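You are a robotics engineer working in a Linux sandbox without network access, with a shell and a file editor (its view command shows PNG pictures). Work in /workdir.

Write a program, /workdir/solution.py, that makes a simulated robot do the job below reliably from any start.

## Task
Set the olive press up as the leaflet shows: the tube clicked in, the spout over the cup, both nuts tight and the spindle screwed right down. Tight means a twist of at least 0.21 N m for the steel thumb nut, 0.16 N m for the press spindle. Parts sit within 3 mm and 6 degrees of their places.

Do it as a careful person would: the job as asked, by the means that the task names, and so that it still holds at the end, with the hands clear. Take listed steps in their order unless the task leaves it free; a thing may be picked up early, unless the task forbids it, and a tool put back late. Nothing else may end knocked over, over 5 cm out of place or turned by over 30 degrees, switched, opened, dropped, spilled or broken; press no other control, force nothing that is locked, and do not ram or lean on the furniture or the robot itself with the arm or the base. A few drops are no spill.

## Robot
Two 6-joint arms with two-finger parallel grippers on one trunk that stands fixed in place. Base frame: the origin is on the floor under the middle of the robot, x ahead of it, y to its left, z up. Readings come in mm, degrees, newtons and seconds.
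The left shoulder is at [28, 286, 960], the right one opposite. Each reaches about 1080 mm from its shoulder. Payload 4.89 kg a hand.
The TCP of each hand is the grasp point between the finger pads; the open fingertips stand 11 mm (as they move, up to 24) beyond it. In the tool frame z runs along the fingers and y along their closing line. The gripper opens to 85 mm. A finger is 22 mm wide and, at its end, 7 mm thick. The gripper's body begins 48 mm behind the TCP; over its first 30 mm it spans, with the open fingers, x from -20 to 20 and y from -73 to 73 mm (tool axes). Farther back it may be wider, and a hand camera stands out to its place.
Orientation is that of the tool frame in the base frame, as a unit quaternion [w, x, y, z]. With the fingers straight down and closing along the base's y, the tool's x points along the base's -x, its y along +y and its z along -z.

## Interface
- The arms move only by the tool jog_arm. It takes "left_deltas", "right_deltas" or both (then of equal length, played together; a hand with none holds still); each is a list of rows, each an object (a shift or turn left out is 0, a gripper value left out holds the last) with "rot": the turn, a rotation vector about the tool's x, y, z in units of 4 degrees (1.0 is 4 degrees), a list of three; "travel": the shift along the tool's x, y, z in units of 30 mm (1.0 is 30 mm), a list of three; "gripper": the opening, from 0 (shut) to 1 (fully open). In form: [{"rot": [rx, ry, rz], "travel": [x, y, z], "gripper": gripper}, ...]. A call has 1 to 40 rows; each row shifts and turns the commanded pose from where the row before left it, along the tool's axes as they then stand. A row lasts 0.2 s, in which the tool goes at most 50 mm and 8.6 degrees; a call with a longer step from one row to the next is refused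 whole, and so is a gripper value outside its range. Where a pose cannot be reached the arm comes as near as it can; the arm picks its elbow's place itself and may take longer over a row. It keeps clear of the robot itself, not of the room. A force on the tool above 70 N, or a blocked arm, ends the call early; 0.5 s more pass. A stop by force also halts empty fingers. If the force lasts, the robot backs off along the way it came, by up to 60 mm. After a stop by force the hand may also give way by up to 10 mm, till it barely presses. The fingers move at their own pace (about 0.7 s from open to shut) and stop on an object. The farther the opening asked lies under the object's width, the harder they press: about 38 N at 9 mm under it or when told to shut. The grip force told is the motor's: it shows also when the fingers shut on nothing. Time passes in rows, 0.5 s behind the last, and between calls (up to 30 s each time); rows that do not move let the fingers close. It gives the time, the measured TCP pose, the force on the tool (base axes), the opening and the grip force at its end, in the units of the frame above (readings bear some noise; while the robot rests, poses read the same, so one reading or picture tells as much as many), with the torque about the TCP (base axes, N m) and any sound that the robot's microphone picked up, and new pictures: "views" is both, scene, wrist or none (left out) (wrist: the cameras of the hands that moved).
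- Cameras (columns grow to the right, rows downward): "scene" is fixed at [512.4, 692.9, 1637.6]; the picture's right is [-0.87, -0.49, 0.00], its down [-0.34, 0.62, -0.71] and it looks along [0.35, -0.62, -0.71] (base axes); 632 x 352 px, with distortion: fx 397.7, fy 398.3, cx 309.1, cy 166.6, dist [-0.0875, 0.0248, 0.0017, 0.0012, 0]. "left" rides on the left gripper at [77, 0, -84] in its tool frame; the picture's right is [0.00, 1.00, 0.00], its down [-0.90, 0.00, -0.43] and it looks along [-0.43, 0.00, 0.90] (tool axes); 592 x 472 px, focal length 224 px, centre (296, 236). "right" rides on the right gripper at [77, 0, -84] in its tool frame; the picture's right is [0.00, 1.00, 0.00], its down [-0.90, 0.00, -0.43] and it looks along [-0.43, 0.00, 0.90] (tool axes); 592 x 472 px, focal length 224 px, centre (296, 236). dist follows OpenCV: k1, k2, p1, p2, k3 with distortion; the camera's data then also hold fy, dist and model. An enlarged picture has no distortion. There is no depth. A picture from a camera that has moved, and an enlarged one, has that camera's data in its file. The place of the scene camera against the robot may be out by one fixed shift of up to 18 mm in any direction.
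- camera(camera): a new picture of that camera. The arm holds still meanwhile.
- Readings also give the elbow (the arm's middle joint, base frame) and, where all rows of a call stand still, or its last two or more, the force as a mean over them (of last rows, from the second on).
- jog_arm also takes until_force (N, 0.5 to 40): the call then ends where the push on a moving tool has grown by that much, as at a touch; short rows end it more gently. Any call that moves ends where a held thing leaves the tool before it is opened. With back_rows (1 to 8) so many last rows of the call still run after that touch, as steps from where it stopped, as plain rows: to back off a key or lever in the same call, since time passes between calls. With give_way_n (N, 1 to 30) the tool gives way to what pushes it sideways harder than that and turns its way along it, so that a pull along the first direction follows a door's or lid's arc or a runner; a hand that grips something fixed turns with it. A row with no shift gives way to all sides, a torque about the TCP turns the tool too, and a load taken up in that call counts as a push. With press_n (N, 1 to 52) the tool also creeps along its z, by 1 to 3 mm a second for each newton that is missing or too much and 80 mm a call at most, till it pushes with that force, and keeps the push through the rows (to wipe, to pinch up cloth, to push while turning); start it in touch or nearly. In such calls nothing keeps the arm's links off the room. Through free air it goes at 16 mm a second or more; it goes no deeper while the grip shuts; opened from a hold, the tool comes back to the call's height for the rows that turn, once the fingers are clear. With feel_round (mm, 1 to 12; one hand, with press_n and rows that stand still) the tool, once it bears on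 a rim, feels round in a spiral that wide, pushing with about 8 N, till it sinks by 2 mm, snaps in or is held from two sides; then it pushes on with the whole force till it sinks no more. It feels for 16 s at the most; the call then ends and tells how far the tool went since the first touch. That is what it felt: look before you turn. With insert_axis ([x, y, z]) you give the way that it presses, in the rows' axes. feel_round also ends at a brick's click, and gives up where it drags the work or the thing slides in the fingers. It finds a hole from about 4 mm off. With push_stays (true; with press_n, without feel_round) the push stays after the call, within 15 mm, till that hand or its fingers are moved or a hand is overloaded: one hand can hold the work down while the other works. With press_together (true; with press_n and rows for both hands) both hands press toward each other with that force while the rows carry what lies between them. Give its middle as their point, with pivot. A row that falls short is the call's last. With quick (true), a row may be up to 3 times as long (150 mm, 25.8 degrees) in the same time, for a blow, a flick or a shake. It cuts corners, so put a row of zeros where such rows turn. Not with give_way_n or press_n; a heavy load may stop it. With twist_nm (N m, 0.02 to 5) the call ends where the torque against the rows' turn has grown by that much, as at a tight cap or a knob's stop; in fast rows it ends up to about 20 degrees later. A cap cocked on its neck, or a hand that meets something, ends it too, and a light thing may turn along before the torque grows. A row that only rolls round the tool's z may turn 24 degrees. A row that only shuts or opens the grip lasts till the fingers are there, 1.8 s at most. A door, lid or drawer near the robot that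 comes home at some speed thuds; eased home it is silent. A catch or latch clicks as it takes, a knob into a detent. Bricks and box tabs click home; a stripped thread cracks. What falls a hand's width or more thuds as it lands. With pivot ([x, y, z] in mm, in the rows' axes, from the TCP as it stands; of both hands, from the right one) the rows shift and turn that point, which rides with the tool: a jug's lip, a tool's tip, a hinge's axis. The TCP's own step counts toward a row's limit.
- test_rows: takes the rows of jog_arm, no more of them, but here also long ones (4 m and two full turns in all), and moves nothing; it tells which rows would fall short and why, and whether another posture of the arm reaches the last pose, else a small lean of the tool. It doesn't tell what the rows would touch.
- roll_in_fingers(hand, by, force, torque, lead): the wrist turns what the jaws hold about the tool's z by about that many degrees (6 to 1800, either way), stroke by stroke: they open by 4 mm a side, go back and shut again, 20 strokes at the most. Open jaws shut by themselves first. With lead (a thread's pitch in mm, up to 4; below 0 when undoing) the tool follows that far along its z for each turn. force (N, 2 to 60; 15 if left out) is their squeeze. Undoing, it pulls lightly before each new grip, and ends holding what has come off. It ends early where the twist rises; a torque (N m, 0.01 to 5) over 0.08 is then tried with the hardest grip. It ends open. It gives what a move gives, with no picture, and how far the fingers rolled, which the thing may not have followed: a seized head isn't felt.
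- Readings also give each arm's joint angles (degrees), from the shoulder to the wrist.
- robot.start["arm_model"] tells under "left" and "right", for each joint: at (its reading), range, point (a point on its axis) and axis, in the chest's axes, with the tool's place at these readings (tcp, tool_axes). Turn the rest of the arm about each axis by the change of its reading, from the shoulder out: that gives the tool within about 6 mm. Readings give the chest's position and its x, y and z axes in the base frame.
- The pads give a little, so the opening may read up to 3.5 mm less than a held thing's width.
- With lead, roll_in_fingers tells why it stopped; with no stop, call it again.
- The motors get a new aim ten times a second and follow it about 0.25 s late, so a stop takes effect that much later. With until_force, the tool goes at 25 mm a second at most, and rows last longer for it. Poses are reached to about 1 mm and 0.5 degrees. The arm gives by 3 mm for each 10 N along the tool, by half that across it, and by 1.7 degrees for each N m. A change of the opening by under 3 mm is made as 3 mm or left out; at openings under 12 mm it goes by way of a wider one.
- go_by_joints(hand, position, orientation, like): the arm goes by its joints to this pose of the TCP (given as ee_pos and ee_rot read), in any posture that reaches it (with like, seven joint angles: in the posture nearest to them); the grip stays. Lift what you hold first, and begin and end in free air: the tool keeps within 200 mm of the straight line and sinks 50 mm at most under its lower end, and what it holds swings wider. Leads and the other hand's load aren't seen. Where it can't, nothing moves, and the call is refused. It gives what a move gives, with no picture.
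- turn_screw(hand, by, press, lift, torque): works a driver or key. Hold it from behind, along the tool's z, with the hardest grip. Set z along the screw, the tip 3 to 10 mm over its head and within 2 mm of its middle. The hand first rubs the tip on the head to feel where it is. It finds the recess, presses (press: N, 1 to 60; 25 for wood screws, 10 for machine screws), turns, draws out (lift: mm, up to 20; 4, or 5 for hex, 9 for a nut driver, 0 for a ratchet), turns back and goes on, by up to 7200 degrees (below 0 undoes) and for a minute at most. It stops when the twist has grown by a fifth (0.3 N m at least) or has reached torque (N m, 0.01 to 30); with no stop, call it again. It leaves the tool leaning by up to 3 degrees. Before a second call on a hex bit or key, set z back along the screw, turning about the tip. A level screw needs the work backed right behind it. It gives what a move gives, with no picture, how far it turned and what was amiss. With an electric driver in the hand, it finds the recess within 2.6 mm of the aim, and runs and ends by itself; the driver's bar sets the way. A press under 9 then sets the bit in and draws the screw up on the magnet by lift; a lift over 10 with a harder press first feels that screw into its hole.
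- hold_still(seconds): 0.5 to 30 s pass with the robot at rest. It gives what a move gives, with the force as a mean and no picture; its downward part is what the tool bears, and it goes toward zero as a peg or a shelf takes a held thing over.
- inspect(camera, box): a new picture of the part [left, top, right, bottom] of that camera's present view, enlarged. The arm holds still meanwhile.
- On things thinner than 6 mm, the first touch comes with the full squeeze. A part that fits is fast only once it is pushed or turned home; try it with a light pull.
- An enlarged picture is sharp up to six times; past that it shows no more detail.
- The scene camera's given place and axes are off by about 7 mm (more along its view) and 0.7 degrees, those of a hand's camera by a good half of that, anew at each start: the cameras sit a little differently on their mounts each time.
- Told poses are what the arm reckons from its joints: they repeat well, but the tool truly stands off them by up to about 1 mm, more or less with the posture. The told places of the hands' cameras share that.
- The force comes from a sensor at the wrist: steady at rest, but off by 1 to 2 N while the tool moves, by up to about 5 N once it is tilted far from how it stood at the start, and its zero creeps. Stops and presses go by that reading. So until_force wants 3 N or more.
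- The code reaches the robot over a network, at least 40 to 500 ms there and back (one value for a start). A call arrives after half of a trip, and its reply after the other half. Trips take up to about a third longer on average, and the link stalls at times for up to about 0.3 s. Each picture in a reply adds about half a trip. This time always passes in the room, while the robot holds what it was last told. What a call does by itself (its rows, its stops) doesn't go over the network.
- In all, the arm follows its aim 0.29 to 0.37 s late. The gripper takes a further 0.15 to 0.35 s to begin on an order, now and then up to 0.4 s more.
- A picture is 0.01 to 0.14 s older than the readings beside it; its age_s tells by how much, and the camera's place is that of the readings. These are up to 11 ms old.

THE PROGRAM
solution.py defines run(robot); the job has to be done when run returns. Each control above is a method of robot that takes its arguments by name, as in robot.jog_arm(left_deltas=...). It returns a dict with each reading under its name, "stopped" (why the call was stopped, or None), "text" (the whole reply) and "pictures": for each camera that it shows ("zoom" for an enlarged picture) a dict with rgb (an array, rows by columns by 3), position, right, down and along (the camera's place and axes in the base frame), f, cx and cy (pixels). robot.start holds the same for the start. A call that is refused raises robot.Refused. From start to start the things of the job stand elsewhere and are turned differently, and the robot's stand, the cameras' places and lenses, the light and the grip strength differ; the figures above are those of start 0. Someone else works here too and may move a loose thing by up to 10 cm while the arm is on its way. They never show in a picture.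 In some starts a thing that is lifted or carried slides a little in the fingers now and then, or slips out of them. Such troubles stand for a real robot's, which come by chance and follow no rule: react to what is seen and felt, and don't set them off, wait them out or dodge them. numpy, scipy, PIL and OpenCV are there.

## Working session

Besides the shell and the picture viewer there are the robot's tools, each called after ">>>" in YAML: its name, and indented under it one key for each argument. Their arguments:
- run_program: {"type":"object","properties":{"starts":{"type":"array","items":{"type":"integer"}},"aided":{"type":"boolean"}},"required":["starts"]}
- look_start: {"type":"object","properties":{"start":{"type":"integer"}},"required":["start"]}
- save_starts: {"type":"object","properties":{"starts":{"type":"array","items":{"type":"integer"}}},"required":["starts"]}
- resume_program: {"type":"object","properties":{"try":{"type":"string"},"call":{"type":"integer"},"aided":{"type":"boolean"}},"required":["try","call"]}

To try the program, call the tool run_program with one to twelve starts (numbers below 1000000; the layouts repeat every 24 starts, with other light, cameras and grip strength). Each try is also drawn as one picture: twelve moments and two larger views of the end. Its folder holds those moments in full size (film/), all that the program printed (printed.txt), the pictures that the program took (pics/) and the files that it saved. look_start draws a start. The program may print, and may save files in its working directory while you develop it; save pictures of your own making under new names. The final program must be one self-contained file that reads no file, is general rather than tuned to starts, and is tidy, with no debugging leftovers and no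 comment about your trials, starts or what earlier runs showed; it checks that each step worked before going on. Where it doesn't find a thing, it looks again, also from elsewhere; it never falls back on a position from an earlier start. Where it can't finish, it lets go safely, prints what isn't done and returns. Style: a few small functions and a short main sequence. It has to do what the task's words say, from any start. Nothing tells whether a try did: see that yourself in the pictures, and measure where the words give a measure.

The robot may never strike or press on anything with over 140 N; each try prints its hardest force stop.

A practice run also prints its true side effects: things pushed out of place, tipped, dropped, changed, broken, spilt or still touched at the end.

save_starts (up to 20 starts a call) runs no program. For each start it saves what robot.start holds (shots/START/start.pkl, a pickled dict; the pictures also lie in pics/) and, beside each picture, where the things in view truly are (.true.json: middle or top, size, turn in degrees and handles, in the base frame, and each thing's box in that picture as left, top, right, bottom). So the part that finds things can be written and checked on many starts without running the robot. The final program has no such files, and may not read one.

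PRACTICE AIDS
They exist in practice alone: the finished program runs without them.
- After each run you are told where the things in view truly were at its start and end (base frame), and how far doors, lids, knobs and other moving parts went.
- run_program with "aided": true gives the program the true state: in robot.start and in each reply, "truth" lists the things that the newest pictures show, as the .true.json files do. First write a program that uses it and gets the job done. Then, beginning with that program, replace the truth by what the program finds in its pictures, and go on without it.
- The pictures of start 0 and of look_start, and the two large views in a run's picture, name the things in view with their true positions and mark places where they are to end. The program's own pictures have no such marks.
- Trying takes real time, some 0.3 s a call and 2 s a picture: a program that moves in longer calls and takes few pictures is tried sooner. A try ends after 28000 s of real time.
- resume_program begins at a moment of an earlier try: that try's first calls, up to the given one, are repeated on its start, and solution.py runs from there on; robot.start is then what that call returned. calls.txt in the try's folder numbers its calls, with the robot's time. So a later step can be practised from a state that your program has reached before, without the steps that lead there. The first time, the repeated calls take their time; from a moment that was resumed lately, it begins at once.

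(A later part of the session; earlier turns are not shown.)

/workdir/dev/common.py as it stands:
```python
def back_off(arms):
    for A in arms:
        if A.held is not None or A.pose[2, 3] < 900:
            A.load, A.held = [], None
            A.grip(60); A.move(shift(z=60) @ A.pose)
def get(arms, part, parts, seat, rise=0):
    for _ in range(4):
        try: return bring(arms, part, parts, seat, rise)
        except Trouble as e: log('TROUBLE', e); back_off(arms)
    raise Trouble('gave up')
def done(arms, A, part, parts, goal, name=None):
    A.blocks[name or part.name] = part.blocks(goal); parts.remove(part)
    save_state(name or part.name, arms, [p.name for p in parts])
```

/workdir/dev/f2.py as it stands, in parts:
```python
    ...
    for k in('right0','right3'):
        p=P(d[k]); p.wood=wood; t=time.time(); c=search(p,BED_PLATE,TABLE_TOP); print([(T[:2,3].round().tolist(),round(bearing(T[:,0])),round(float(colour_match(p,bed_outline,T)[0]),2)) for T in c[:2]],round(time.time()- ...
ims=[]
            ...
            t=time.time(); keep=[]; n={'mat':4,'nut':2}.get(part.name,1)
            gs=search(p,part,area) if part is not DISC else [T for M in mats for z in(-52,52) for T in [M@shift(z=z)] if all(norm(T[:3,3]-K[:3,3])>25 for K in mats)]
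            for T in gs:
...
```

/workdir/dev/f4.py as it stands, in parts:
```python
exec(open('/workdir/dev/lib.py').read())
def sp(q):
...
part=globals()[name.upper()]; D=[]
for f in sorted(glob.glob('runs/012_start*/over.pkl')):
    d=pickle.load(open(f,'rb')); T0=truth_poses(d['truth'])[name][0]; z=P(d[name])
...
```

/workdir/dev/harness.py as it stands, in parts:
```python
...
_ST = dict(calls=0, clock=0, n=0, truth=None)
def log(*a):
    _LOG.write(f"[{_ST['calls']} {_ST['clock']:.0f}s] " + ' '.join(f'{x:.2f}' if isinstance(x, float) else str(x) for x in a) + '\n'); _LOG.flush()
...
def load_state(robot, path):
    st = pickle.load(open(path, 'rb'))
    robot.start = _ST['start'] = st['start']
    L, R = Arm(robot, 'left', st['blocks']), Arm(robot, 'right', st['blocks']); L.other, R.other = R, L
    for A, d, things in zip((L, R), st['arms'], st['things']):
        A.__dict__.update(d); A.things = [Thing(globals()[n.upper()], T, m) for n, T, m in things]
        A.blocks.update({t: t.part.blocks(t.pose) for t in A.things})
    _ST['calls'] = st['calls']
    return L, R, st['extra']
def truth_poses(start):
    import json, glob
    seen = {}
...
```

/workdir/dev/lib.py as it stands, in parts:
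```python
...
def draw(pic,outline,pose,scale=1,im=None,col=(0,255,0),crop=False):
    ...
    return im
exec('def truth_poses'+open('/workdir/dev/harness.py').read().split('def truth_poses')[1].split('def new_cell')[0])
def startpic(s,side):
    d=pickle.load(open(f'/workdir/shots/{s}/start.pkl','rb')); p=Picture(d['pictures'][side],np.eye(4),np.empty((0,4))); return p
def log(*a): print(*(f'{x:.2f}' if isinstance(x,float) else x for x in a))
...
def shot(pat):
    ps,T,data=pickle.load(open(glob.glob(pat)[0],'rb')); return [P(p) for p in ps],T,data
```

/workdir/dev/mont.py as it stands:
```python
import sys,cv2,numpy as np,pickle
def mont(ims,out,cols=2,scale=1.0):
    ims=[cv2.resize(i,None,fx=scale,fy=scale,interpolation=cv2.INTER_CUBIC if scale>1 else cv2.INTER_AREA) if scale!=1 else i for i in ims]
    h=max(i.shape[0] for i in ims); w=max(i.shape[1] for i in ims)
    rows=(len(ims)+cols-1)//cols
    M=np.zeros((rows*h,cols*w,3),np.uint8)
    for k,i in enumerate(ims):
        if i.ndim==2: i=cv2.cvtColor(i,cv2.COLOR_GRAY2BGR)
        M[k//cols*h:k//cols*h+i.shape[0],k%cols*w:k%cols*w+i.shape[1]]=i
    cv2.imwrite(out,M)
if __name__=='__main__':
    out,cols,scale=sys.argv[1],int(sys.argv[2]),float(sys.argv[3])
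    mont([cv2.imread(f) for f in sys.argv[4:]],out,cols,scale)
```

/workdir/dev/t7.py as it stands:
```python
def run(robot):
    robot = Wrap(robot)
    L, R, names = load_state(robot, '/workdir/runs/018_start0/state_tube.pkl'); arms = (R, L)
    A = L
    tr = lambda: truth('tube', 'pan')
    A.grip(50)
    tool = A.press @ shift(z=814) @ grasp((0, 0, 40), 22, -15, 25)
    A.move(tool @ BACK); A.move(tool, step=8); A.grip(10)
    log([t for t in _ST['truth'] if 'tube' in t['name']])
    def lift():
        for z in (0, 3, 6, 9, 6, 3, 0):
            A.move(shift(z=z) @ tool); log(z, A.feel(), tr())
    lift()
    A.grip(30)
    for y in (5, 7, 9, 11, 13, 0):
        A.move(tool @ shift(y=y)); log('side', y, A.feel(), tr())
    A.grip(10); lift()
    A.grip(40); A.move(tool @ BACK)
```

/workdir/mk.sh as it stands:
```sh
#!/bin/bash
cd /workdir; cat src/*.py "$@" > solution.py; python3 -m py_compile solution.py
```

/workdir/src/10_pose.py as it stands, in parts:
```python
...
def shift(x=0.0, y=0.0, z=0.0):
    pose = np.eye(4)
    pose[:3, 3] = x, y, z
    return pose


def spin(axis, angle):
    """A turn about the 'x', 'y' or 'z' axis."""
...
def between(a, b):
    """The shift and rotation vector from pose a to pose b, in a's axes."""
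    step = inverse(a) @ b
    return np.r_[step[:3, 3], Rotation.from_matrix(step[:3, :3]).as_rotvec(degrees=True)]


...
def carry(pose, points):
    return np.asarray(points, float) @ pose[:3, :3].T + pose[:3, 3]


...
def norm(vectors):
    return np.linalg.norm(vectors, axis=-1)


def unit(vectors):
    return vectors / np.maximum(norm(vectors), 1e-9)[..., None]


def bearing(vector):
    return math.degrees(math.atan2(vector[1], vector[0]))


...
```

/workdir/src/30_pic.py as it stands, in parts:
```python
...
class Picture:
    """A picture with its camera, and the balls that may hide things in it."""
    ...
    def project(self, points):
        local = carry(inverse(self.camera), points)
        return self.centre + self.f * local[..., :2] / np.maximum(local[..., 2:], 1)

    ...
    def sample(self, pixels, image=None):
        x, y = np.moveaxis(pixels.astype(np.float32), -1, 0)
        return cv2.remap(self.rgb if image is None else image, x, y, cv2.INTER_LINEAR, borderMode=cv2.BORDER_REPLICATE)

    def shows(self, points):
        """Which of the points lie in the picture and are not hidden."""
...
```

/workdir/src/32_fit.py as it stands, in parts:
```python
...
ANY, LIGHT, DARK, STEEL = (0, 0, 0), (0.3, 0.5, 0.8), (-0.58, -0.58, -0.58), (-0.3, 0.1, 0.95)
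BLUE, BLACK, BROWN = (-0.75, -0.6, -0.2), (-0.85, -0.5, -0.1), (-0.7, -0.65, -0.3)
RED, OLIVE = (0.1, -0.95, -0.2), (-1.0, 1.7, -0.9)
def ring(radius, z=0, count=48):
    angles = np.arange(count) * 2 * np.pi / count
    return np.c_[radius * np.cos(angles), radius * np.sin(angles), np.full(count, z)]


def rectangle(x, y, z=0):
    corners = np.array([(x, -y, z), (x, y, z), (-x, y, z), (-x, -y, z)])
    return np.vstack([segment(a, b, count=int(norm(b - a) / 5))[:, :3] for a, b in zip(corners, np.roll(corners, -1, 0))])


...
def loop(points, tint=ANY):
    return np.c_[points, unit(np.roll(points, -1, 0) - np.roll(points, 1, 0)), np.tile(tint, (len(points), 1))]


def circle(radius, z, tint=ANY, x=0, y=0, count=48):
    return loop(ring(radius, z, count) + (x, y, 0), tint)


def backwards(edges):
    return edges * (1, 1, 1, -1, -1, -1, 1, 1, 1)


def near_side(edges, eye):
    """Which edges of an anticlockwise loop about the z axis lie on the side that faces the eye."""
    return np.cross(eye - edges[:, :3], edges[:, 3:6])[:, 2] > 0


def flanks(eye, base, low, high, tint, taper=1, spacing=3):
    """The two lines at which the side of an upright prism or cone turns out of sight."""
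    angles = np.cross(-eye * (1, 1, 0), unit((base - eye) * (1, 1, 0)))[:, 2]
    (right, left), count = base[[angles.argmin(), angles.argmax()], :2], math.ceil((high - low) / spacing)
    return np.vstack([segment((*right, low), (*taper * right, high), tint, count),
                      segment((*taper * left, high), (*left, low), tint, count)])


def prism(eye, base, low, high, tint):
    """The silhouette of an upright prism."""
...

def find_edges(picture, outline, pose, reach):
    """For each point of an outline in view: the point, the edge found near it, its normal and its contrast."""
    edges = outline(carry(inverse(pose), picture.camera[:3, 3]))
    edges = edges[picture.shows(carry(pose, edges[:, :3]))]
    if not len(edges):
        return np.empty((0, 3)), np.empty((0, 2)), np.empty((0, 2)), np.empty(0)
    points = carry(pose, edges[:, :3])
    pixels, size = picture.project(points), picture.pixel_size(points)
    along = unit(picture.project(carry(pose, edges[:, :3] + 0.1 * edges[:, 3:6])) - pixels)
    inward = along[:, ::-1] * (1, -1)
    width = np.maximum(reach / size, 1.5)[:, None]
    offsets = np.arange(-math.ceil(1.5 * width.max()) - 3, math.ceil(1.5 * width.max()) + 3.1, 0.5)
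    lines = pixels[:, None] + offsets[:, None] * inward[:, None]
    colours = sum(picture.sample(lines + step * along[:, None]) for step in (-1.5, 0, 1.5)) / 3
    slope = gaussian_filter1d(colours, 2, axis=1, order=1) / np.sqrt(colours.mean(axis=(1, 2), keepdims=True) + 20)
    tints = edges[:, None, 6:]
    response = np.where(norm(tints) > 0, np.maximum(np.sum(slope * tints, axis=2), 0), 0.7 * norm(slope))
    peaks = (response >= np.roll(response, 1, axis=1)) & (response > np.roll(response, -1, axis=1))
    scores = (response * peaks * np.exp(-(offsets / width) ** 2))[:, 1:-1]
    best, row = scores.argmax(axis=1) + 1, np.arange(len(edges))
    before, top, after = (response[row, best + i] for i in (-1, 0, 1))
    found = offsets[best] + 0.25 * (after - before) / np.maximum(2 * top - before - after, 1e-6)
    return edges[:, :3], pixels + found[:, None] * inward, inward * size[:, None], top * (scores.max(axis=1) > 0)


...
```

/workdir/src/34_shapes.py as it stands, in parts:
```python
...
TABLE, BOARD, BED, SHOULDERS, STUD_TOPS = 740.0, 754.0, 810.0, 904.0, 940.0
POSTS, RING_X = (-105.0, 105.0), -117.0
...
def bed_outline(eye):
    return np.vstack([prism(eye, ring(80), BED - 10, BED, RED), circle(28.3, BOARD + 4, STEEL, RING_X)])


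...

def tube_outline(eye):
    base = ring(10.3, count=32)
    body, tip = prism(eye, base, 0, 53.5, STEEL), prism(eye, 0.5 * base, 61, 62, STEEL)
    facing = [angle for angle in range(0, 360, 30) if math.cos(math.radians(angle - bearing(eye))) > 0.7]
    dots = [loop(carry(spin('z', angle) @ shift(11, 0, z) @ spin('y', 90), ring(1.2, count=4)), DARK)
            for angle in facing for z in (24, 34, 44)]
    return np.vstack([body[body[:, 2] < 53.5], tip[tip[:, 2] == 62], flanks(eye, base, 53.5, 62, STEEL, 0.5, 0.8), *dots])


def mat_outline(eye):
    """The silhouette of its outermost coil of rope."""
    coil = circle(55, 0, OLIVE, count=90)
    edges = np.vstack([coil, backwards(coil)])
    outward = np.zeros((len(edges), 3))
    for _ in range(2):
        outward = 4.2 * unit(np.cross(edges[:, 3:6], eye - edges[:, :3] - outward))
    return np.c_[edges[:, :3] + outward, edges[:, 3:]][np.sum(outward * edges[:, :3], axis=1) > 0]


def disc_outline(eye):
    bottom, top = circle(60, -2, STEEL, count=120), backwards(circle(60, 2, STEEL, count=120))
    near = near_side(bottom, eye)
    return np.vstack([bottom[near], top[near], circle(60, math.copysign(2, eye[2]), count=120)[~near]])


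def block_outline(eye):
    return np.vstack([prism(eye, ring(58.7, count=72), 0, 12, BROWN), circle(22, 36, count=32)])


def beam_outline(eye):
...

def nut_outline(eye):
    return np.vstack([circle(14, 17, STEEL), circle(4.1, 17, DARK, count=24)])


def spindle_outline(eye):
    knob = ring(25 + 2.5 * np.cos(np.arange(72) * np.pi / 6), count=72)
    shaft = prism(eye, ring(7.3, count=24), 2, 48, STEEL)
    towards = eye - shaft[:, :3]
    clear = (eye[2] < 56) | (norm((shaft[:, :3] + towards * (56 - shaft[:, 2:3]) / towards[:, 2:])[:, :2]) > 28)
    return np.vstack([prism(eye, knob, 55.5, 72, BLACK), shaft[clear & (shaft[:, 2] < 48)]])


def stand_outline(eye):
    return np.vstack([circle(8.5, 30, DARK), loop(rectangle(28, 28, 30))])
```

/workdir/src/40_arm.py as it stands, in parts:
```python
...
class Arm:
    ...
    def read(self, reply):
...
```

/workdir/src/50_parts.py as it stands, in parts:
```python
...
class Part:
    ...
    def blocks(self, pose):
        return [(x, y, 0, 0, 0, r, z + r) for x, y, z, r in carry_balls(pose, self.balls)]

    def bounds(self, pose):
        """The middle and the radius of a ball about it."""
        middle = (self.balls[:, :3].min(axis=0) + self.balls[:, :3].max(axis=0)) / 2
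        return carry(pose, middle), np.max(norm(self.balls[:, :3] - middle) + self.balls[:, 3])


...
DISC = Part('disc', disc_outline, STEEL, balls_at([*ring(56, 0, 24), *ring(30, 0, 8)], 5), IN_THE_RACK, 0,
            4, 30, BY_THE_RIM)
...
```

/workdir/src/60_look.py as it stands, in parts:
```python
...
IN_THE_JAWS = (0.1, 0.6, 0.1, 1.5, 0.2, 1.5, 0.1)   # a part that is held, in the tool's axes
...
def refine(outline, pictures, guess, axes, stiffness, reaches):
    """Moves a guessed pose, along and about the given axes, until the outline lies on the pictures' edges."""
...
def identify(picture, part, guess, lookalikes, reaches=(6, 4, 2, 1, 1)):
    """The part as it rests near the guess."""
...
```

View /tmp/o.jpg

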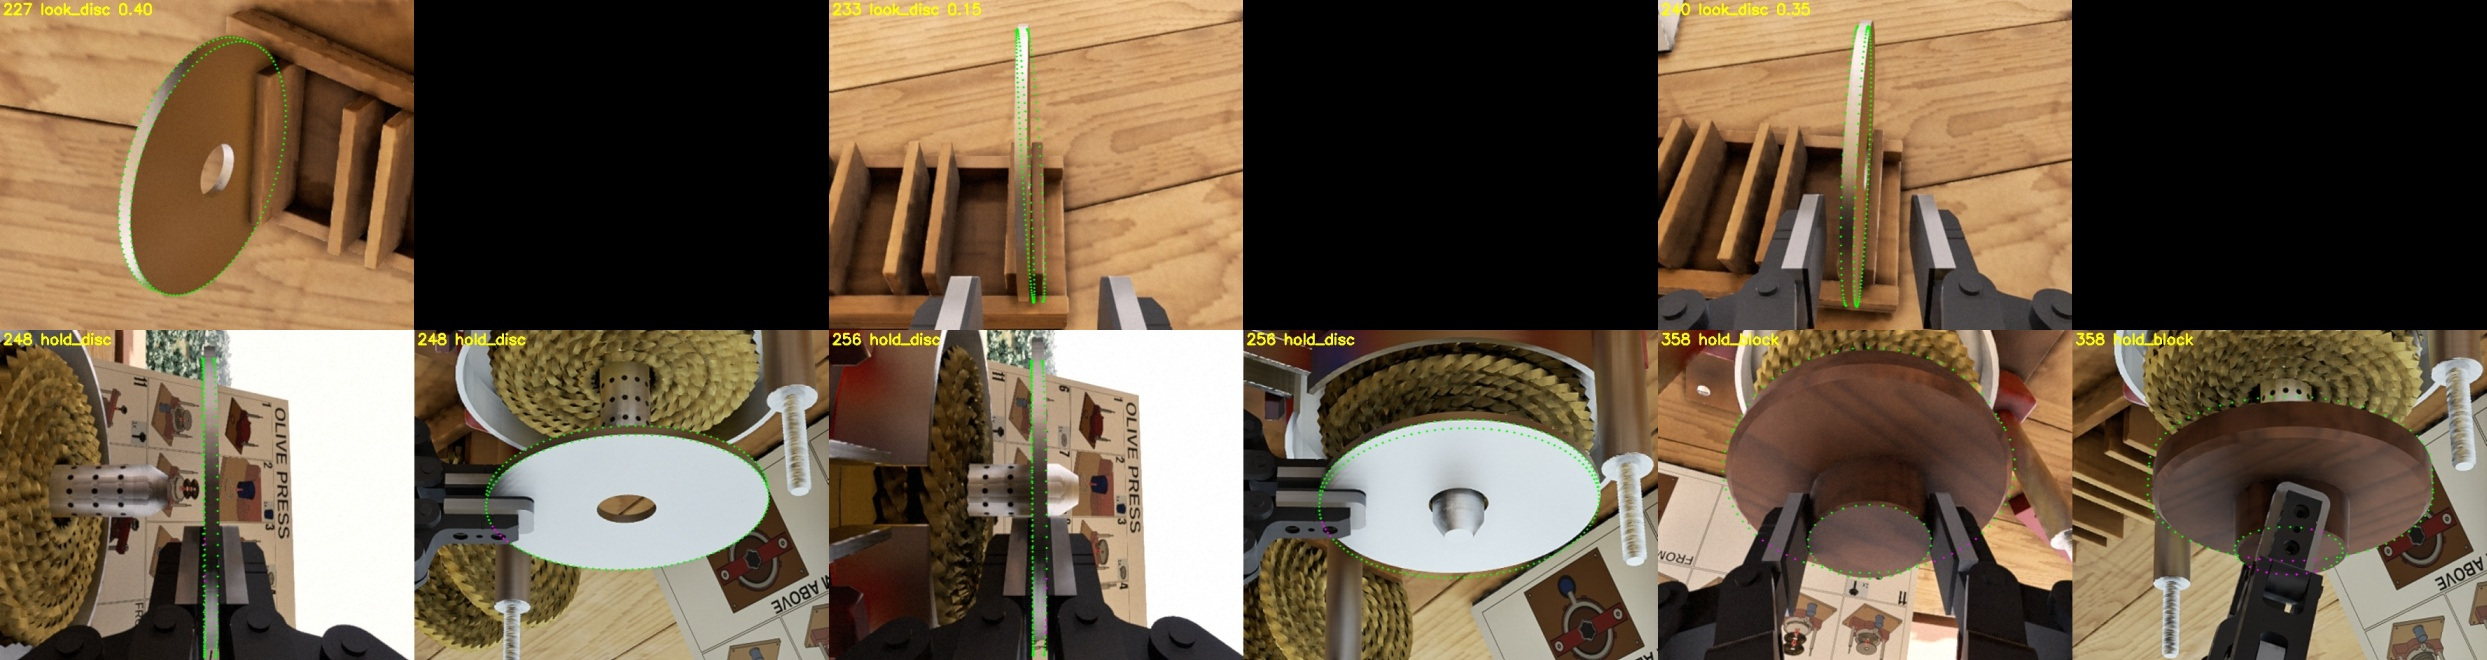

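```bash
cd /workdir && sed -n 132,138p runs/020_start0/calls.txt; head -3 runs/020_start0/calls.txt; sed -n 132,138p runs/022_start0/calls.txt;  sed -n 110,114p runs/014_start0/calls.txt; sed -n 110,114p runs/018_start0/calls.txt; grep -n "" runs/018_start0/calls.txt | sed -n 133,137p; cat runs/022_start0/printed.txt | head
```

```text
132 288.0 s jog_arm
133 288.9 s jog_arm
134 289.8 s jog_arm
135 291.5 s jog_arm
136 294.9 s jog_arm
137 295.8 s jog_arm
138 299.9 s jog_arm
1 2.1 s jog_arm
2 4.5 s jog_arm
3 5.8 s jog_arm
132 288.9 s jog_arm
133 289.8 s jog_arm
134 291.0 s jog_arm
135 293.3 s jog_arm
136 294.4 s jog_arm
110 258.6 s inspect
111 258.8 s inspect
112 260.0 s jog_arm
113 261.6 s jog_arm
114 263.1 s jog_arm
110 258.6 s inspect
111 258.8 s inspect
112 260.0 s jog_arm
113 260.9 s jog_arm
114 262.5 s jog_arm
133:133 289.8 s jog_arm
134:134 291.0 s jog_arm
135:135 292.7 s jog_arm
136:136 296.0 s jog_arm
137:137 300.2 s jog_arm
Traceback (most recent call last):
  File "solution.py", line 1083, in run
    A.move(tool @ BACK); A.move(tool, step=8); A.grip(10)
    ~~~~~~^^^^^^^^^^^^^
  File "solution.py", line 529, in move
    raise Trouble(f'the {self.side} arm did not get through ({stopped})')
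```

```bash
cd /workdir && python3 - <<'E'
s=open('dev/harness.py').read()
s=s.replace("""    robot.start = _ST['start'] = st['start']
""","""    now = getattr(robot, 'start', None)
    robot.start = _ST['start'] = st['start']
""")
s=s.replace("""        A.blocks.update({t: t.part.blocks(t.pose) for t in A.things})
""","""        A.blocks.update({t: t.part.blocks(t.pose) for t in A.things})
        if now and A.side + '_ee_pos' in now:
            was = A.pose; A.read(now)
            if norm(between(was, A.pose)) > 1: log('RESUME DIFFERS', A.side, between(was, A.pose)); A.aim = A.pose
""")
open('dev/harness.py','w').write(s)
E
./mk.sh dev/harness.py dev/common.py dev/t7.py
```

```text
(no output)
```

>>> resume_program:
  try: "018_start0"
  call: 135
  aided: true

```text
start 0: the program ran to its end; ended at 349 s after 48 calls; force stops 0; side effects: none; picture: runs/023_start0/film.png
truly, at the start (base frame, mm): blue tasting cup middle [898.0, 396.0, 763.0], turned -112.0 degrees; spouted oil pan middle [830.0, 234.0, 752.0], turned -97.0 degrees; woven press mat middle [927.0, -250.0, 806.0], turned -16.0 degrees; woven press mat middle [913.0, -300.0, 806.0], turned -16.0 degrees; steel press disc middle [871.0, -450.0, 806.0], turned -16.0 degrees; woven press mat middle [899.0, -350.0, 806.0], turned -16.0 degrees; woven press mat middle [885.0, -400.0, 806.0], turned -16.0 degrees; wooden pressure block middle [708.0, -277.0, 758.0], turned -121.0 degrees; red cross beam middle [1030.0, 297.0, 752.0], turned 66.0 degrees; centre tube middle [692.0, 248.0, 751.0], turned 73.0 degrees; steel thumb nut middle [656.0, -437.0, 748.0], turned -103.0 degrees; steel thumb nut middle [723.0, -400.0, 748.0], turned -131.0 degrees; press spindle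 middle [727.0, -472.0, 781.0], turned -97.0 degrees
truly, at the end (base frame, mm): blue tasting cup middle [754.0, -50.0, 777.0], turned -122.0 degrees; spouted oil pan middle [856.0, -51.0, 822.0], turned -90.0 degrees; woven press mat middle [927.0, -250.0, 806.0], turned -16.0 degrees; woven press mat middle [913.0, -300.0, 806.0], turned -16.0 degrees; steel press disc middle [871.0, -450.0, 806.0], turned -16.0 degrees; woven press mat middle [899.0, -350.0, 806.0], turned -16.0 degrees; woven press mat middle [885.0, -400.0, 806.0], turned -16.0 degrees; wooden pressure block middle [708.0, -277.0, 758.0], turned -121.0 degrees; red cross beam middle [1030.0, 297.0, 752.0], turned 66.0 degrees; centre tube middle [870.0, -51.0, 846.0], turned 152.0 degrees; press spindle middle [727.0, -472.0, 781.0], turned -97.0 degrees; leaflet middle [1163.0, -114.0, 873.0], turned -93.0 degrees; mat rack middle [899.0, -350.0, 761.0], turned -106.0 degrees
```

```bash
cd /workdir; grep -v round runs/023*/log.txt | cut -c1-430
```

```text
[0 0s] RESUME DIFFERS left [ -6.37   0.26 -15.13  -0.58   0.07   0.01]
[138 298s] [{'name': 'centre tube', 'centre': [871.0, -51.0, 846.0], 'size': [22.0, 22.0, 62.0], 'yaw': 156.0, 'tilt': 1, 'foot_top_z': [815.0, 878.0]}]
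[140 301s] 0 [ 0.3 -0.9  1.8] [([857.0, -51.0, 822.0], -90.0, 0), ([871.0, -51.0, 846.0], 156.0, 1)]
[142 303s] 3 [ 1.2 -1.2  0.4] [([857.0, -51.0, 822.0], -90.0, 0), ([871.0, -51.0, 849.0], 155.0, 1)]
[144 305s] 6 [ 0.9 -0.3 -0.3] [([857.0, -51.0, 822.0], -90.0, 0), ([871.0, -51.0, 852.0], 155.0, 0)]
[146 307s] 9 [ 0.3 -0.9 -0.1] [([857.0, -51.0, 822.0], -90.0, 0), ([871.0, -51.0, 855.0], 155.0, 0)]
[148 310s] 6 [ 0.5 -0.1 -0.1] [([857.0, -51.0, 822.0], -90.0, 0), ([871.0, -51.0, 852.0], 155.0, 0)]
[150 312s] 3 [ 0.7 -1.4  0.4] [([857.0, -51.0, 822.0], -90.0, 0), ([871.0, -51.0, 850.0], 155.0, 0)]
[152 314s] 0 [1.1 0.7 0.8] [([857.0, -51.0, 822.0], -90.0, 0), ([871.0, -51.0, 846.0], 155.0, 0)]
[155 318s] side 5 [ 0.4 -1.2  1.1] [([857.0, -51.0, 822.0], -90.0, 0), ([871.0, -51.0, 846.0], 155.0, 0)]
[157 320s] side 7 [ 0.7 -1.1  1. ] [([857.0, -51.0, 822.0], -90.0, 0), ([871.0, -49.0, 847.0], 157.0, 4)]
[159 322s] side 9 [ 0.5 -1.3  0.5] [([857.0, -51.0, 822.0], -90.0, 0), ([871.0, -48.0, 847.0], 156.0, 6)]
[161 325s] side 11 [-0.1 -1.4  0.7] [([857.0, -49.0, 822.0], -90.0, 0), ([872.0, -46.0, 847.0], 155.0, 6)]
[163 327s] side 13 [-0.6 -5.1  0.4] [([857.0, -49.0, 822.0], -90.0, 0), ([872.0, -46.0, 847.0], 155.0, 6)]
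[165 329s] side 0 [0.3 0.2 0.8] [([857.0, -49.0, 822.0], -90.0, 0), ([871.0, -50.0, 846.0], 153.0, 0)]
[168 333s] 0 [ 0.6 -0.2  1. ] [([856.0, -51.0, 822.0], -90.0, 0), ([871.0, -51.0, 846.0], 153.0, 1)]
[170 335s] 3 [ 1.1 -0.3 -0.2] [([856.0, -51.0, 822.0], -90.0, 0), ([871.0, -51.0, 849.0], 153.0, 1)]
[172 337s] 6 [ 1.  -0.8  0. ] [([856.0, -51.0, 822.0], -90.0, 0), ([871.0, -51.0, 852.0], 153.0, 1)]
[174 340s] 9 [ 0.9 -0.6 -0.1] [([856.0, -51.0, 822.0], -90.0, 0), ([871.0, -51.0, 855.0], 153.0, 1)]
[176 342s] 6 [ 0.5 -0.8 -0.5] [([856.0, -51.0, 822.0], -90.0, 0), ([871.0, -51.0, 853.0], 153.0, 1)]
[178 344s] 3 [ 0.9 -0.7 -0.1] [([856.0, -51.0, 822.0], -90.0, 0), ([871.0, -51.0, 850.0], 153.0, 1)]
[180 346s] 0 [ 0.5 -1.   0.3] [([856.0, -51.0, 822.0], -90.0, 0), ([871.0, -52.0, 847.0], 153.0, 1)]
```

```bash
cd /workdir && cat > /tmp/a.py <<'E'
exec(open('/workdir/dev/lib.py').read())
for f in sorted(glob.glob('runs/012_start*/over.pkl')):
    d=pickle.load(open(f,'rb')); print(f[14:16],[(t['centre'],t['size'],t['yaw']) for t in d['truth'] if 'leaf' in t['name']])
ims=[]
for s in range(24):
    d=pickle.load(open(f'shots/{s}/start.pkl','rb')); out=[]
    X,Y=np.meshgrid(np.arange(1330,560,-3.),np.arange(750,-750,-3.),indexing='ij')
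    G=np.dstack([X,Y,0*X+740]); im=np.zeros(X.shape+(3,),np.uint8)
    for side in('left','right'):
        p=Picture(d['pictures'][side],np.eye(4),np.empty((0,4))); m=p.shows(G)&((Y>0)==(side=='left'))
        im[m]=p.sample(p.project(G))[m][:,::-1]
    for y in range(-600,601,200): cv2.line(im,((750-y)//3,0),((750-y)//3,8),(255,255,0),1)
    cv2.putText(im,str(s),(5,20),0,.7,(0,255,255),2); ims.append(im)
mont(ims,'/tmp/o.jpg',4,1)
E
python3 /tmp/a.py
```

```text
26 []
28 []
32 []
34 []
37 []
40 []
43 []
47 []
```

View /tmp/o.jpg

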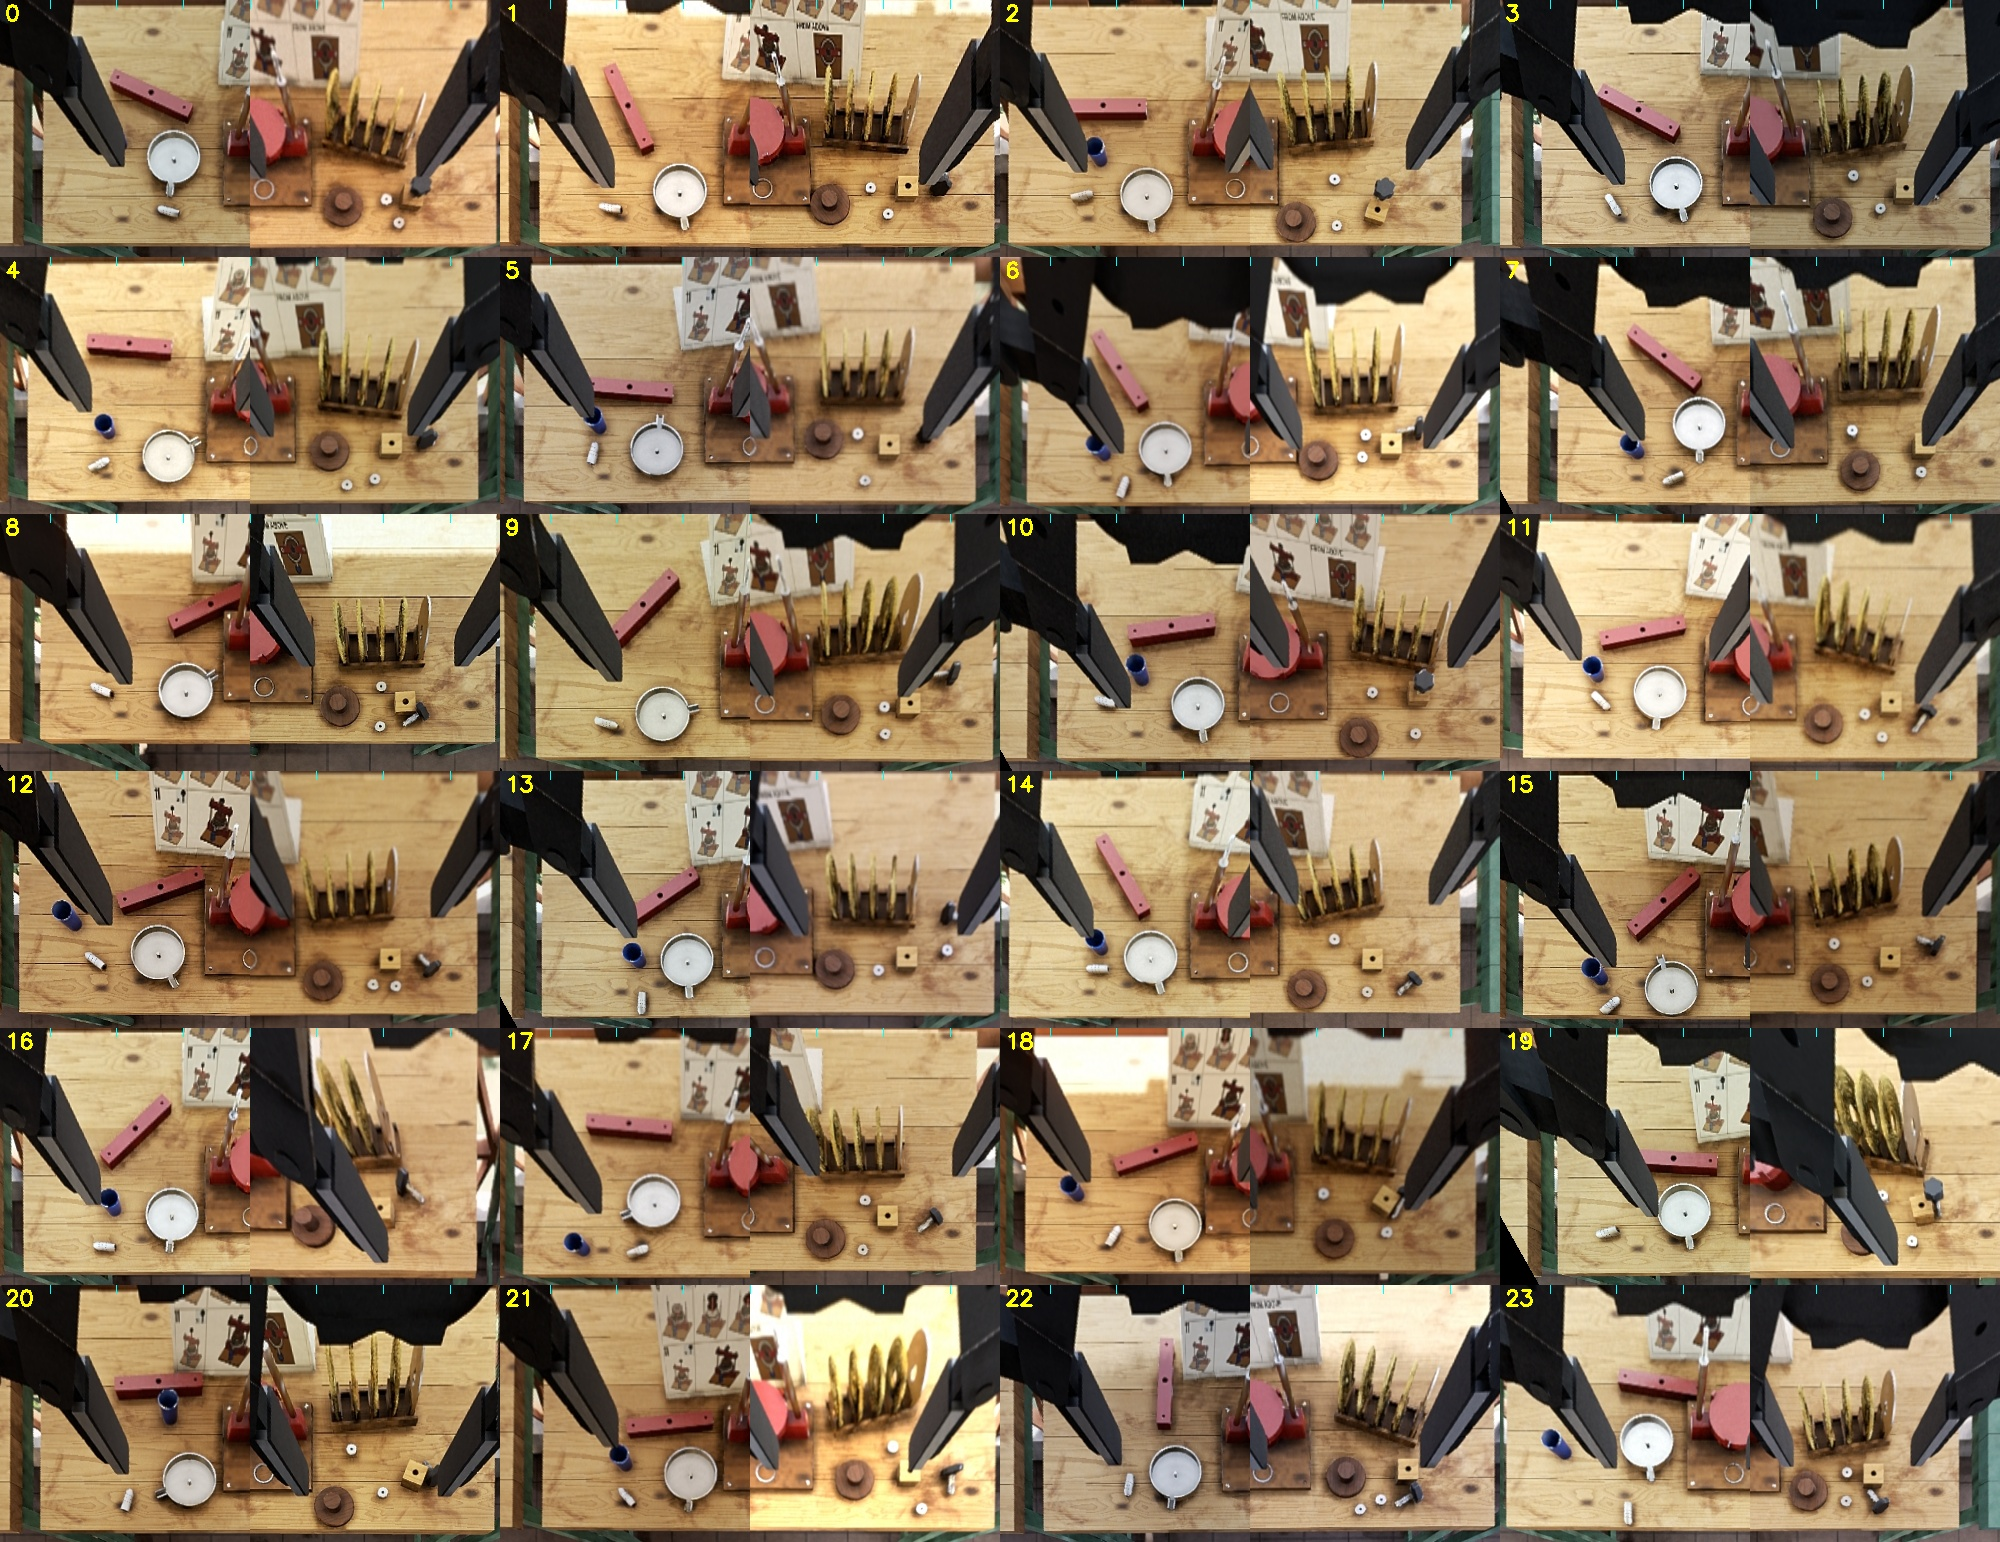

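```bash
cd /workdir && python3 - <<'E'
s=open('src/32_fit.py').read()
a=s.index("def flanks"); b=s.index("def find_edges")
s=s[:a]+'''def silhouette(eye, cloud, tint, count=72):
    """The outline of the convex body that a cloud of points spans."""
    rays = cloud - eye
    ahead = unit(rays.mean(axis=0))
    across = unit(np.cross(ahead, (0.6, 0.5, 0.62)))
    flat = rays @ np.c_[across, np.cross(across, ahead)] / (rays @ ahead)[:, None]
    hull = cv2.convexHull(flat.astype(np.float32), returnPoints=False).ravel()
    hull = np.r_[hull, hull[0]]
    way = np.r_[0, np.cumsum(norm(np.diff(flat[hull], axis=0)))]
    stations = np.linspace(0, way[-1], count, endpoint=False)
    return loop(np.column_stack([np.interp(stations, way, values) for values in cloud[hull].T]), tint)


@functools.lru_cache
def lathe(*profile):
    """The cloud of a body of revolution; its profile is made of (radius, z)."""
    return np.vstack([ring(radius, z, 72) for radius, z in profile])


'''+s[b:]
s=s.replace('''def rectangle(x, y, z=0):
    corners = np.array([(x, -y, z), (x, y, z), (-x, y, z), (-x, -y, z)])
''','''def rectangle(x, y, z=0):
    corners = np.array([(x, -y, z), (x, y, z), (-x, y, z), (-x, -y, z)])
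''')
open('src/32_fit.py','w').write(s)
s=open('src/34_shapes.py').read()
s=s.replace("prism(eye, ring(80), BED - 10, BED, RED)","silhouette(eye, lathe((80, BED - 10), (80, BED)), RED, 48)")
a=s.index("def tube_outline"); b=s.index("def nut_outline")
s=s[:a]+'''def tube_outline(eye):
    facing = [angle for angle in range(0, 360, 30) if math.cos(math.radians(angle - bearing(eye))) > 0.7]
    dots = [loop(carry(spin('z', angle) @ shift(11, 0, z) @ spin('y', 90), ring(1.2, count=4)), DARK)
            for angle in facing for z in (24, 34, 44)]
    return np.vstack([silhouette(eye, lathe((10.4, 0), (10.4, 53.5), (5.2, 62)), STEEL), *dots])


def mat_outline(eye):
    return silhouette(eye, lathe((55, -4.3), (58, -3), (59.2, 0), (58, 3), (55, 4.3)), OLIVE, 90)


def disc_outline(eye):
    band = np.vstack([circle(60, -2, STEEL, count=90), backwards(circle(60, 2, STEEL, count=90))])
    band = band[np.tile(near_side(band[:90], eye), 2)]
    hole = circle(12.5, math.copysign(2, eye[2]), count=24)[:None if abs(eye[2]) > 40 else 0]
    return np.vstack([band, silhouette(eye, lathe((60, -2), (60, 2)), ANY, 90), hole])


def block_outline(eye):
    return np.vstack([silhouette(eye, lathe((58, 0), (58, 12)), BROWN), circle(22, 36, count=32)])


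def beam_outline(eye):
    top = loop(rectangle(20, 125, 24))
    return np.vstack([silhouette(eye, np.vstack([rectangle(20, 125), top[:, :3]]), RED, 116), top[near_side(top, eye)],
                      circle(8.3, 24, DARK, count=20), *(circle(4.5, 24, DARK, 0, y, 16) for y in POSTS)])


'''+s[b:]
a=s.index("def spindle_outline"); b=s.index("def stand_outline")
s=s[:a]+'''def spindle_outline(eye):
    lobes = ring(25 + 2.5 * np.cos(np.arange(72) * np.pi / 6), count=72)
    bottom, top = loop(lobes + (0, 0, 55.5), BLACK), loop(lobes + (0, 0, 72), BLACK)
    near = near_side(top, eye)
    knob = [top[~near] if eye[2] > 72 else backwards(top[near]), bottom[near] if eye[2] > 55.5 else backwards(bottom[~near])]
    ends = silhouette(eye, np.vstack([bottom, top])[:, :3], BLACK, 48)
    shaft = silhouette(eye, lathe((7.3, 2), (7.3, 50)), STEEL, 44)
    towards = eye - shaft[:, :3]
    clear = (eye[2] < 56) | (norm((shaft[:, :3] + towards * (56 - shaft[:, 2:3]) / towards[:, 2:])[:, :2]) > 28)
    return np.vstack([*knob, ends[abs(ends[:, 2] - 63.75) < 7], shaft[clear & (shaft[:, 2] < 48)]])


'''+s[b:]
open('src/34_shapes.py','w').write(s)
E
sed -i 's/search(p,BED_PLATE,TABLE_TOP)/search(p,BED_PLATE,TABLE_TOP,2)/; s/search(p,part,area)/search(p,part,area,n+2)/' dev/f2.py; python3 dev/f2.py 0 8
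cat > /tmp/a.py <<'E'
exec(open('/workdir/dev/lib.py').read())
for f in sorted(glob.glob('runs/02[01]_start0/f*look_[md]*.pkl')+glob.glob('runs/014_*/f*look_tube.pkl')):
    ps,T,g=shot(f); p=ps[0]; part=globals()[f.split('_')[-1][:-4].upper()]
    t=identify(p,part,g,()); print(f[5:],part.bounds(t.pose)[0],round(bearing(t.pose[:,2]),1),round(t.mark,2))
for f in sorted(glob.glob('runs/02[01]_start0/f*hold_*.pkl')):
    ps,T,(g,tool)=shot(f); axes=tool@shift(z=15); part=globals()[f.split('_')[-1][:-4].upper()]
    r,sh=refine(part.outline,ps,g,axes,IN_THE_JAWS,(14,7,4,2,1,1)); print(f[5:],r[:3,3],(r-g)[:3,3],round(sh,2))
E
python3 /tmp/a.py
```

```text
[([868.0, -51.0], 0, 0.7), ([862.0, -21.0], 16, 0.62)] 0.7
[([859.0, -18.0], 16, 0.49), ([862.0, -54.0], 0, 0.47)] 0.8
[([877.0, -57.0], -4, 0.62), ([871.0, -18.0], 16, 0.57)] 0.6
[([871.0, -15.0], 16, 0.45), ([865.0, -90.0], -20, 0.37)] 0.7
[([874.0, 12.0], 4, 0.61), ([871.0, -21.0], -12, 0.57)] 0.6
[([892.0, 228.0], 12, 0.44), ([865.0, 36.0], 16, 0.44)] 0.8
26 l cup *100/69; pan *76/85; tube *49/58; beam *100/69,53/47; stand 100/36
26 r mat *95/83,*95/83,*95/77,*93/62,*68/61; disc *39/88; nut *100/74,*81/74; spindle *100/96; stand 94/46
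28 l cup *96/61; pan *89/85; tube *63/54,47/32; beam *99/81,48/53; nut 50/38; spindle 52/39,33/47; stand 95/39,100/32
28 r mat *97/78,*96/69,*97/64,*90/62,*76/66; disc *62/66; block *98/23; nut *100/56,*100/56; spindle *94/40; stand *100/86,85/40
32 l cup *100/70; pan *75/68; tube *62/70; beam *95/64,52/43; nut 53/31; spindle 51/33; stand 100/72,48/37
32 r mat *98/77,*92/79,*92/74,*96/64,*96/63; block *94/42,36/47; nut *100/71,*100/64,57/78; spindle *89/52; stand *100/100
34 l cup *90/80; pan *89/81; tube *60/47; beam *100/85,55/60; nut 53/36,52/32; spindle 52/46; stand 100/62,98/21
34 r tube 53/31,38/40; mat *97/87,*88/73,*87/70,*85/71; disc *66/80; block *60/39; nut *100/81,*93/76,61/76; spindle *100/78,47/41; stand 67/48,*61/41
37 l cup *70/62; pan *79/58; tube *59/88,49/37; beam *99/58,56/41; nut 48/51,54/31; spindle 58/41; stand 100/67,65/32
37 r mat *96/81,*89/69,*86/70,*83/68,*92/47; disc *62/85; block *91/36; nut *100/86,*100/85,44/51; spindle *60/52,55/43; stand *100/95,98/51
40 l cup *88/54; pan *65/95; tube *50/94; beam *100/80,57/51; spindle 80/42; stand 100/41,91/33
40 r mat *99/90,*92/79,*85/84,*89/72,*78/66; disc *65/84; block *86/39; nut *100/100,*92/67; spindle *97/51,57/48; stand *100/88
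43 l cup *86/60; pan *82/92; tube *61/34; beam *97/90,57/65; nut 48/35; spindle 64/39,31/49; stand 100/71,78/32
43 r tube 39/45; mat *98/70,*95/71,*98/66,*95/57,*80/61; disc *36/71; block *84/38; nut *100/76,*99/67,62/49; spindle *85/54,53/31; stand *100/100,70/50
47 l cup *99/73; pan *80/79; tube *64/89,44/44; beam *100/79,52/48; stand 100/47,56/49
47 r mat *92/81,*97/73,*86/60,*74/64,78/57; disc *62/77; block *89/51; nut *99/81,*95/64; spindle *91/46; stand *100/93,89/33
014_start0/f0096_look_tube.pkl [690.81 246.96 751.  ] 73.3 0.57
014_start0/f0100_look_tube.pkl [690.93 247.27 751.  ] 72.3 0.51
014_start0/f0123_look_tube.pkl [874.94 -53.97 844.  ] -87.6 0.15
014_start1/f0096_look_tube.pkl [696.9  412.89 751.  ] 80.2 0.7
014_start1/f0100_look_tube.pkl [695.68 413.15 751.  ] 79.5 0.62
014_start1/f0121_look_tube.pkl [740.82 289.62 751.  ] -109.1 0.48
014_start1/f0125_look_tube.pkl [740.98 293.33 751.  ] 68.4 0.63
014_start1/f0151_look_tube.pkl [877.92 -52.55 844.  ] -56.2 0.14
014_start5/f0113_look_tube.pkl [733.93 465.27 751.  ] 163.4 0.52
014_start5/f0117_look_tube.pkl [738.6  465.05 751.  ] -15.7 0.71
014_start5/f0143_look_tube.pkl [875.05  -2.37 844.  ] -3.2 0.21
020_start0/f0140_look_mat.pkl [ 885.86 -402.58  806.  ] -106.1 0.87
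020_start0/f0146_look_mat.pkl [ 885.85 -400.59  806.  ] -104.6 0.65
020_start0/f0153_look_mat.pkl [ 885.68 -400.01  806.  ] -106.1 0.84
020_start0/f0179_look_mat.pkl [ 901.42 -351.87  806.  ] -107.0 0.5
020_start0/f0185_look_mat.pkl [ 899.91 -350.21  806.  ] -104.8 0.69
020_start0/f0192_look_mat.pkl [ 899.56 -349.99  806.  ] -105.8 0.83
021_start0/f0227_look_disc.pkl [ 872.37 -455.24  806.  ] -105.7 0.44
021_start0/f0233_look_disc.pkl [ 873.67 -452.16  806.  ] -101.1 0.16
021_start0/f0240_look_disc.pkl [ 866.92 -448.95  806.  ] -101.4 0.29
021_start0/f0266_look_mat.pkl [ 908.89 -302.43  806.  ] -104.4 0.36
021_start0/f0272_look_mat.pkl [ 904.98 -300.27  806.  ] 77.3 0.8
021_start0/f0279_look_mat.pkl [ 908.8  -301.53  806.  ] 77.3 0.78
021_start0/f0305_look_mat.pkl [ 919.38 -251.74  806.  ] -103.5 0.51
021_start0/f0311_look_mat.pkl [ 923.31 -250.93  806.  ] -101.9 0.69
021_start0/f0316_look_mat.pkl [ 916.09 -249.74  806.  ] -102.2 0.82
020_start0/f0162_hold_mat.pkl [871.43 -52.98 895.15] [ 1.91 -0.43  0.72] 0.78
020_start0/f0170_hold_mat.pkl [868.55 -53.63 859.36] [-0.65 -1.96 -0.23] 0.86
020_start0/f0201_hold_mat.pkl [871.95 -51.91 895.6 ] [ 2.68 -0.01  0.24] 0.75
020_start0/f0208_hold_mat.pkl [872.19 -54.82 859.96] [ 2.16 -3.47  0.18] 0.73
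021_start0/f0248_hold_disc.pkl [873.91 -59.45 894.45] [ 3.68 -7.35  0.28] 0.65
021_start0/f0256_hold_disc.pkl [871.79 -55.27 860.39] [ 2.27 -3.26  0.61] 0.69
021_start0/f0287_hold_mat.pkl [874.71 -54.79 898.65] [ 5.55 -2.57  0.48] 0.72
021_start0/f0295_hold_mat.pkl [870.16 -52.48 862.71] [-0.09 -0.03 -0.04] 0.75
021_start0/f0324_hold_mat.pkl [875.14 -53.6  908.28] [ 6.04 -2.4   0.36] 0.75
021_start0/f0329_hold_mat.pkl [870.15 -51.35 873.32] [ 0.1  -0.05  0.04] 0.71
021_start0/f0358_hold_block.pkl [868.99 -51.68 893.77] [-0.46  0.94 -0.87] 0.67
```

```bash
cd /workdir && cat > /tmp/a.py <<'E'
exec(open('/workdir/dev/lib.py').read())
ims=[]
for f in sorted(glob.glob('runs/021_start0/f*hold_disc.pkl')):
    ps,T,(g,tool)=shot(f); axes=tool@shift(z=15); part=DISC
    r,sh=refine(part.outline,ps,g,axes,IN_THE_JAWS,(14,7,4,2,1,1)); ims+=[draw(p,disc_outline,r) for p in ps]
for f in sorted(glob.glob('runs/021_start0/f02[34]*look_disc.pkl')):
    ps,T,g=shot(f); p=ps[0]; t=identify(p,DISC,g,()); ims.append(draw(p,disc_outline,t.pose))
mont(ims,'/tmp/o.jpg',3,1)
E
python3 /tmp/a.py
```

```text
(no output)
```

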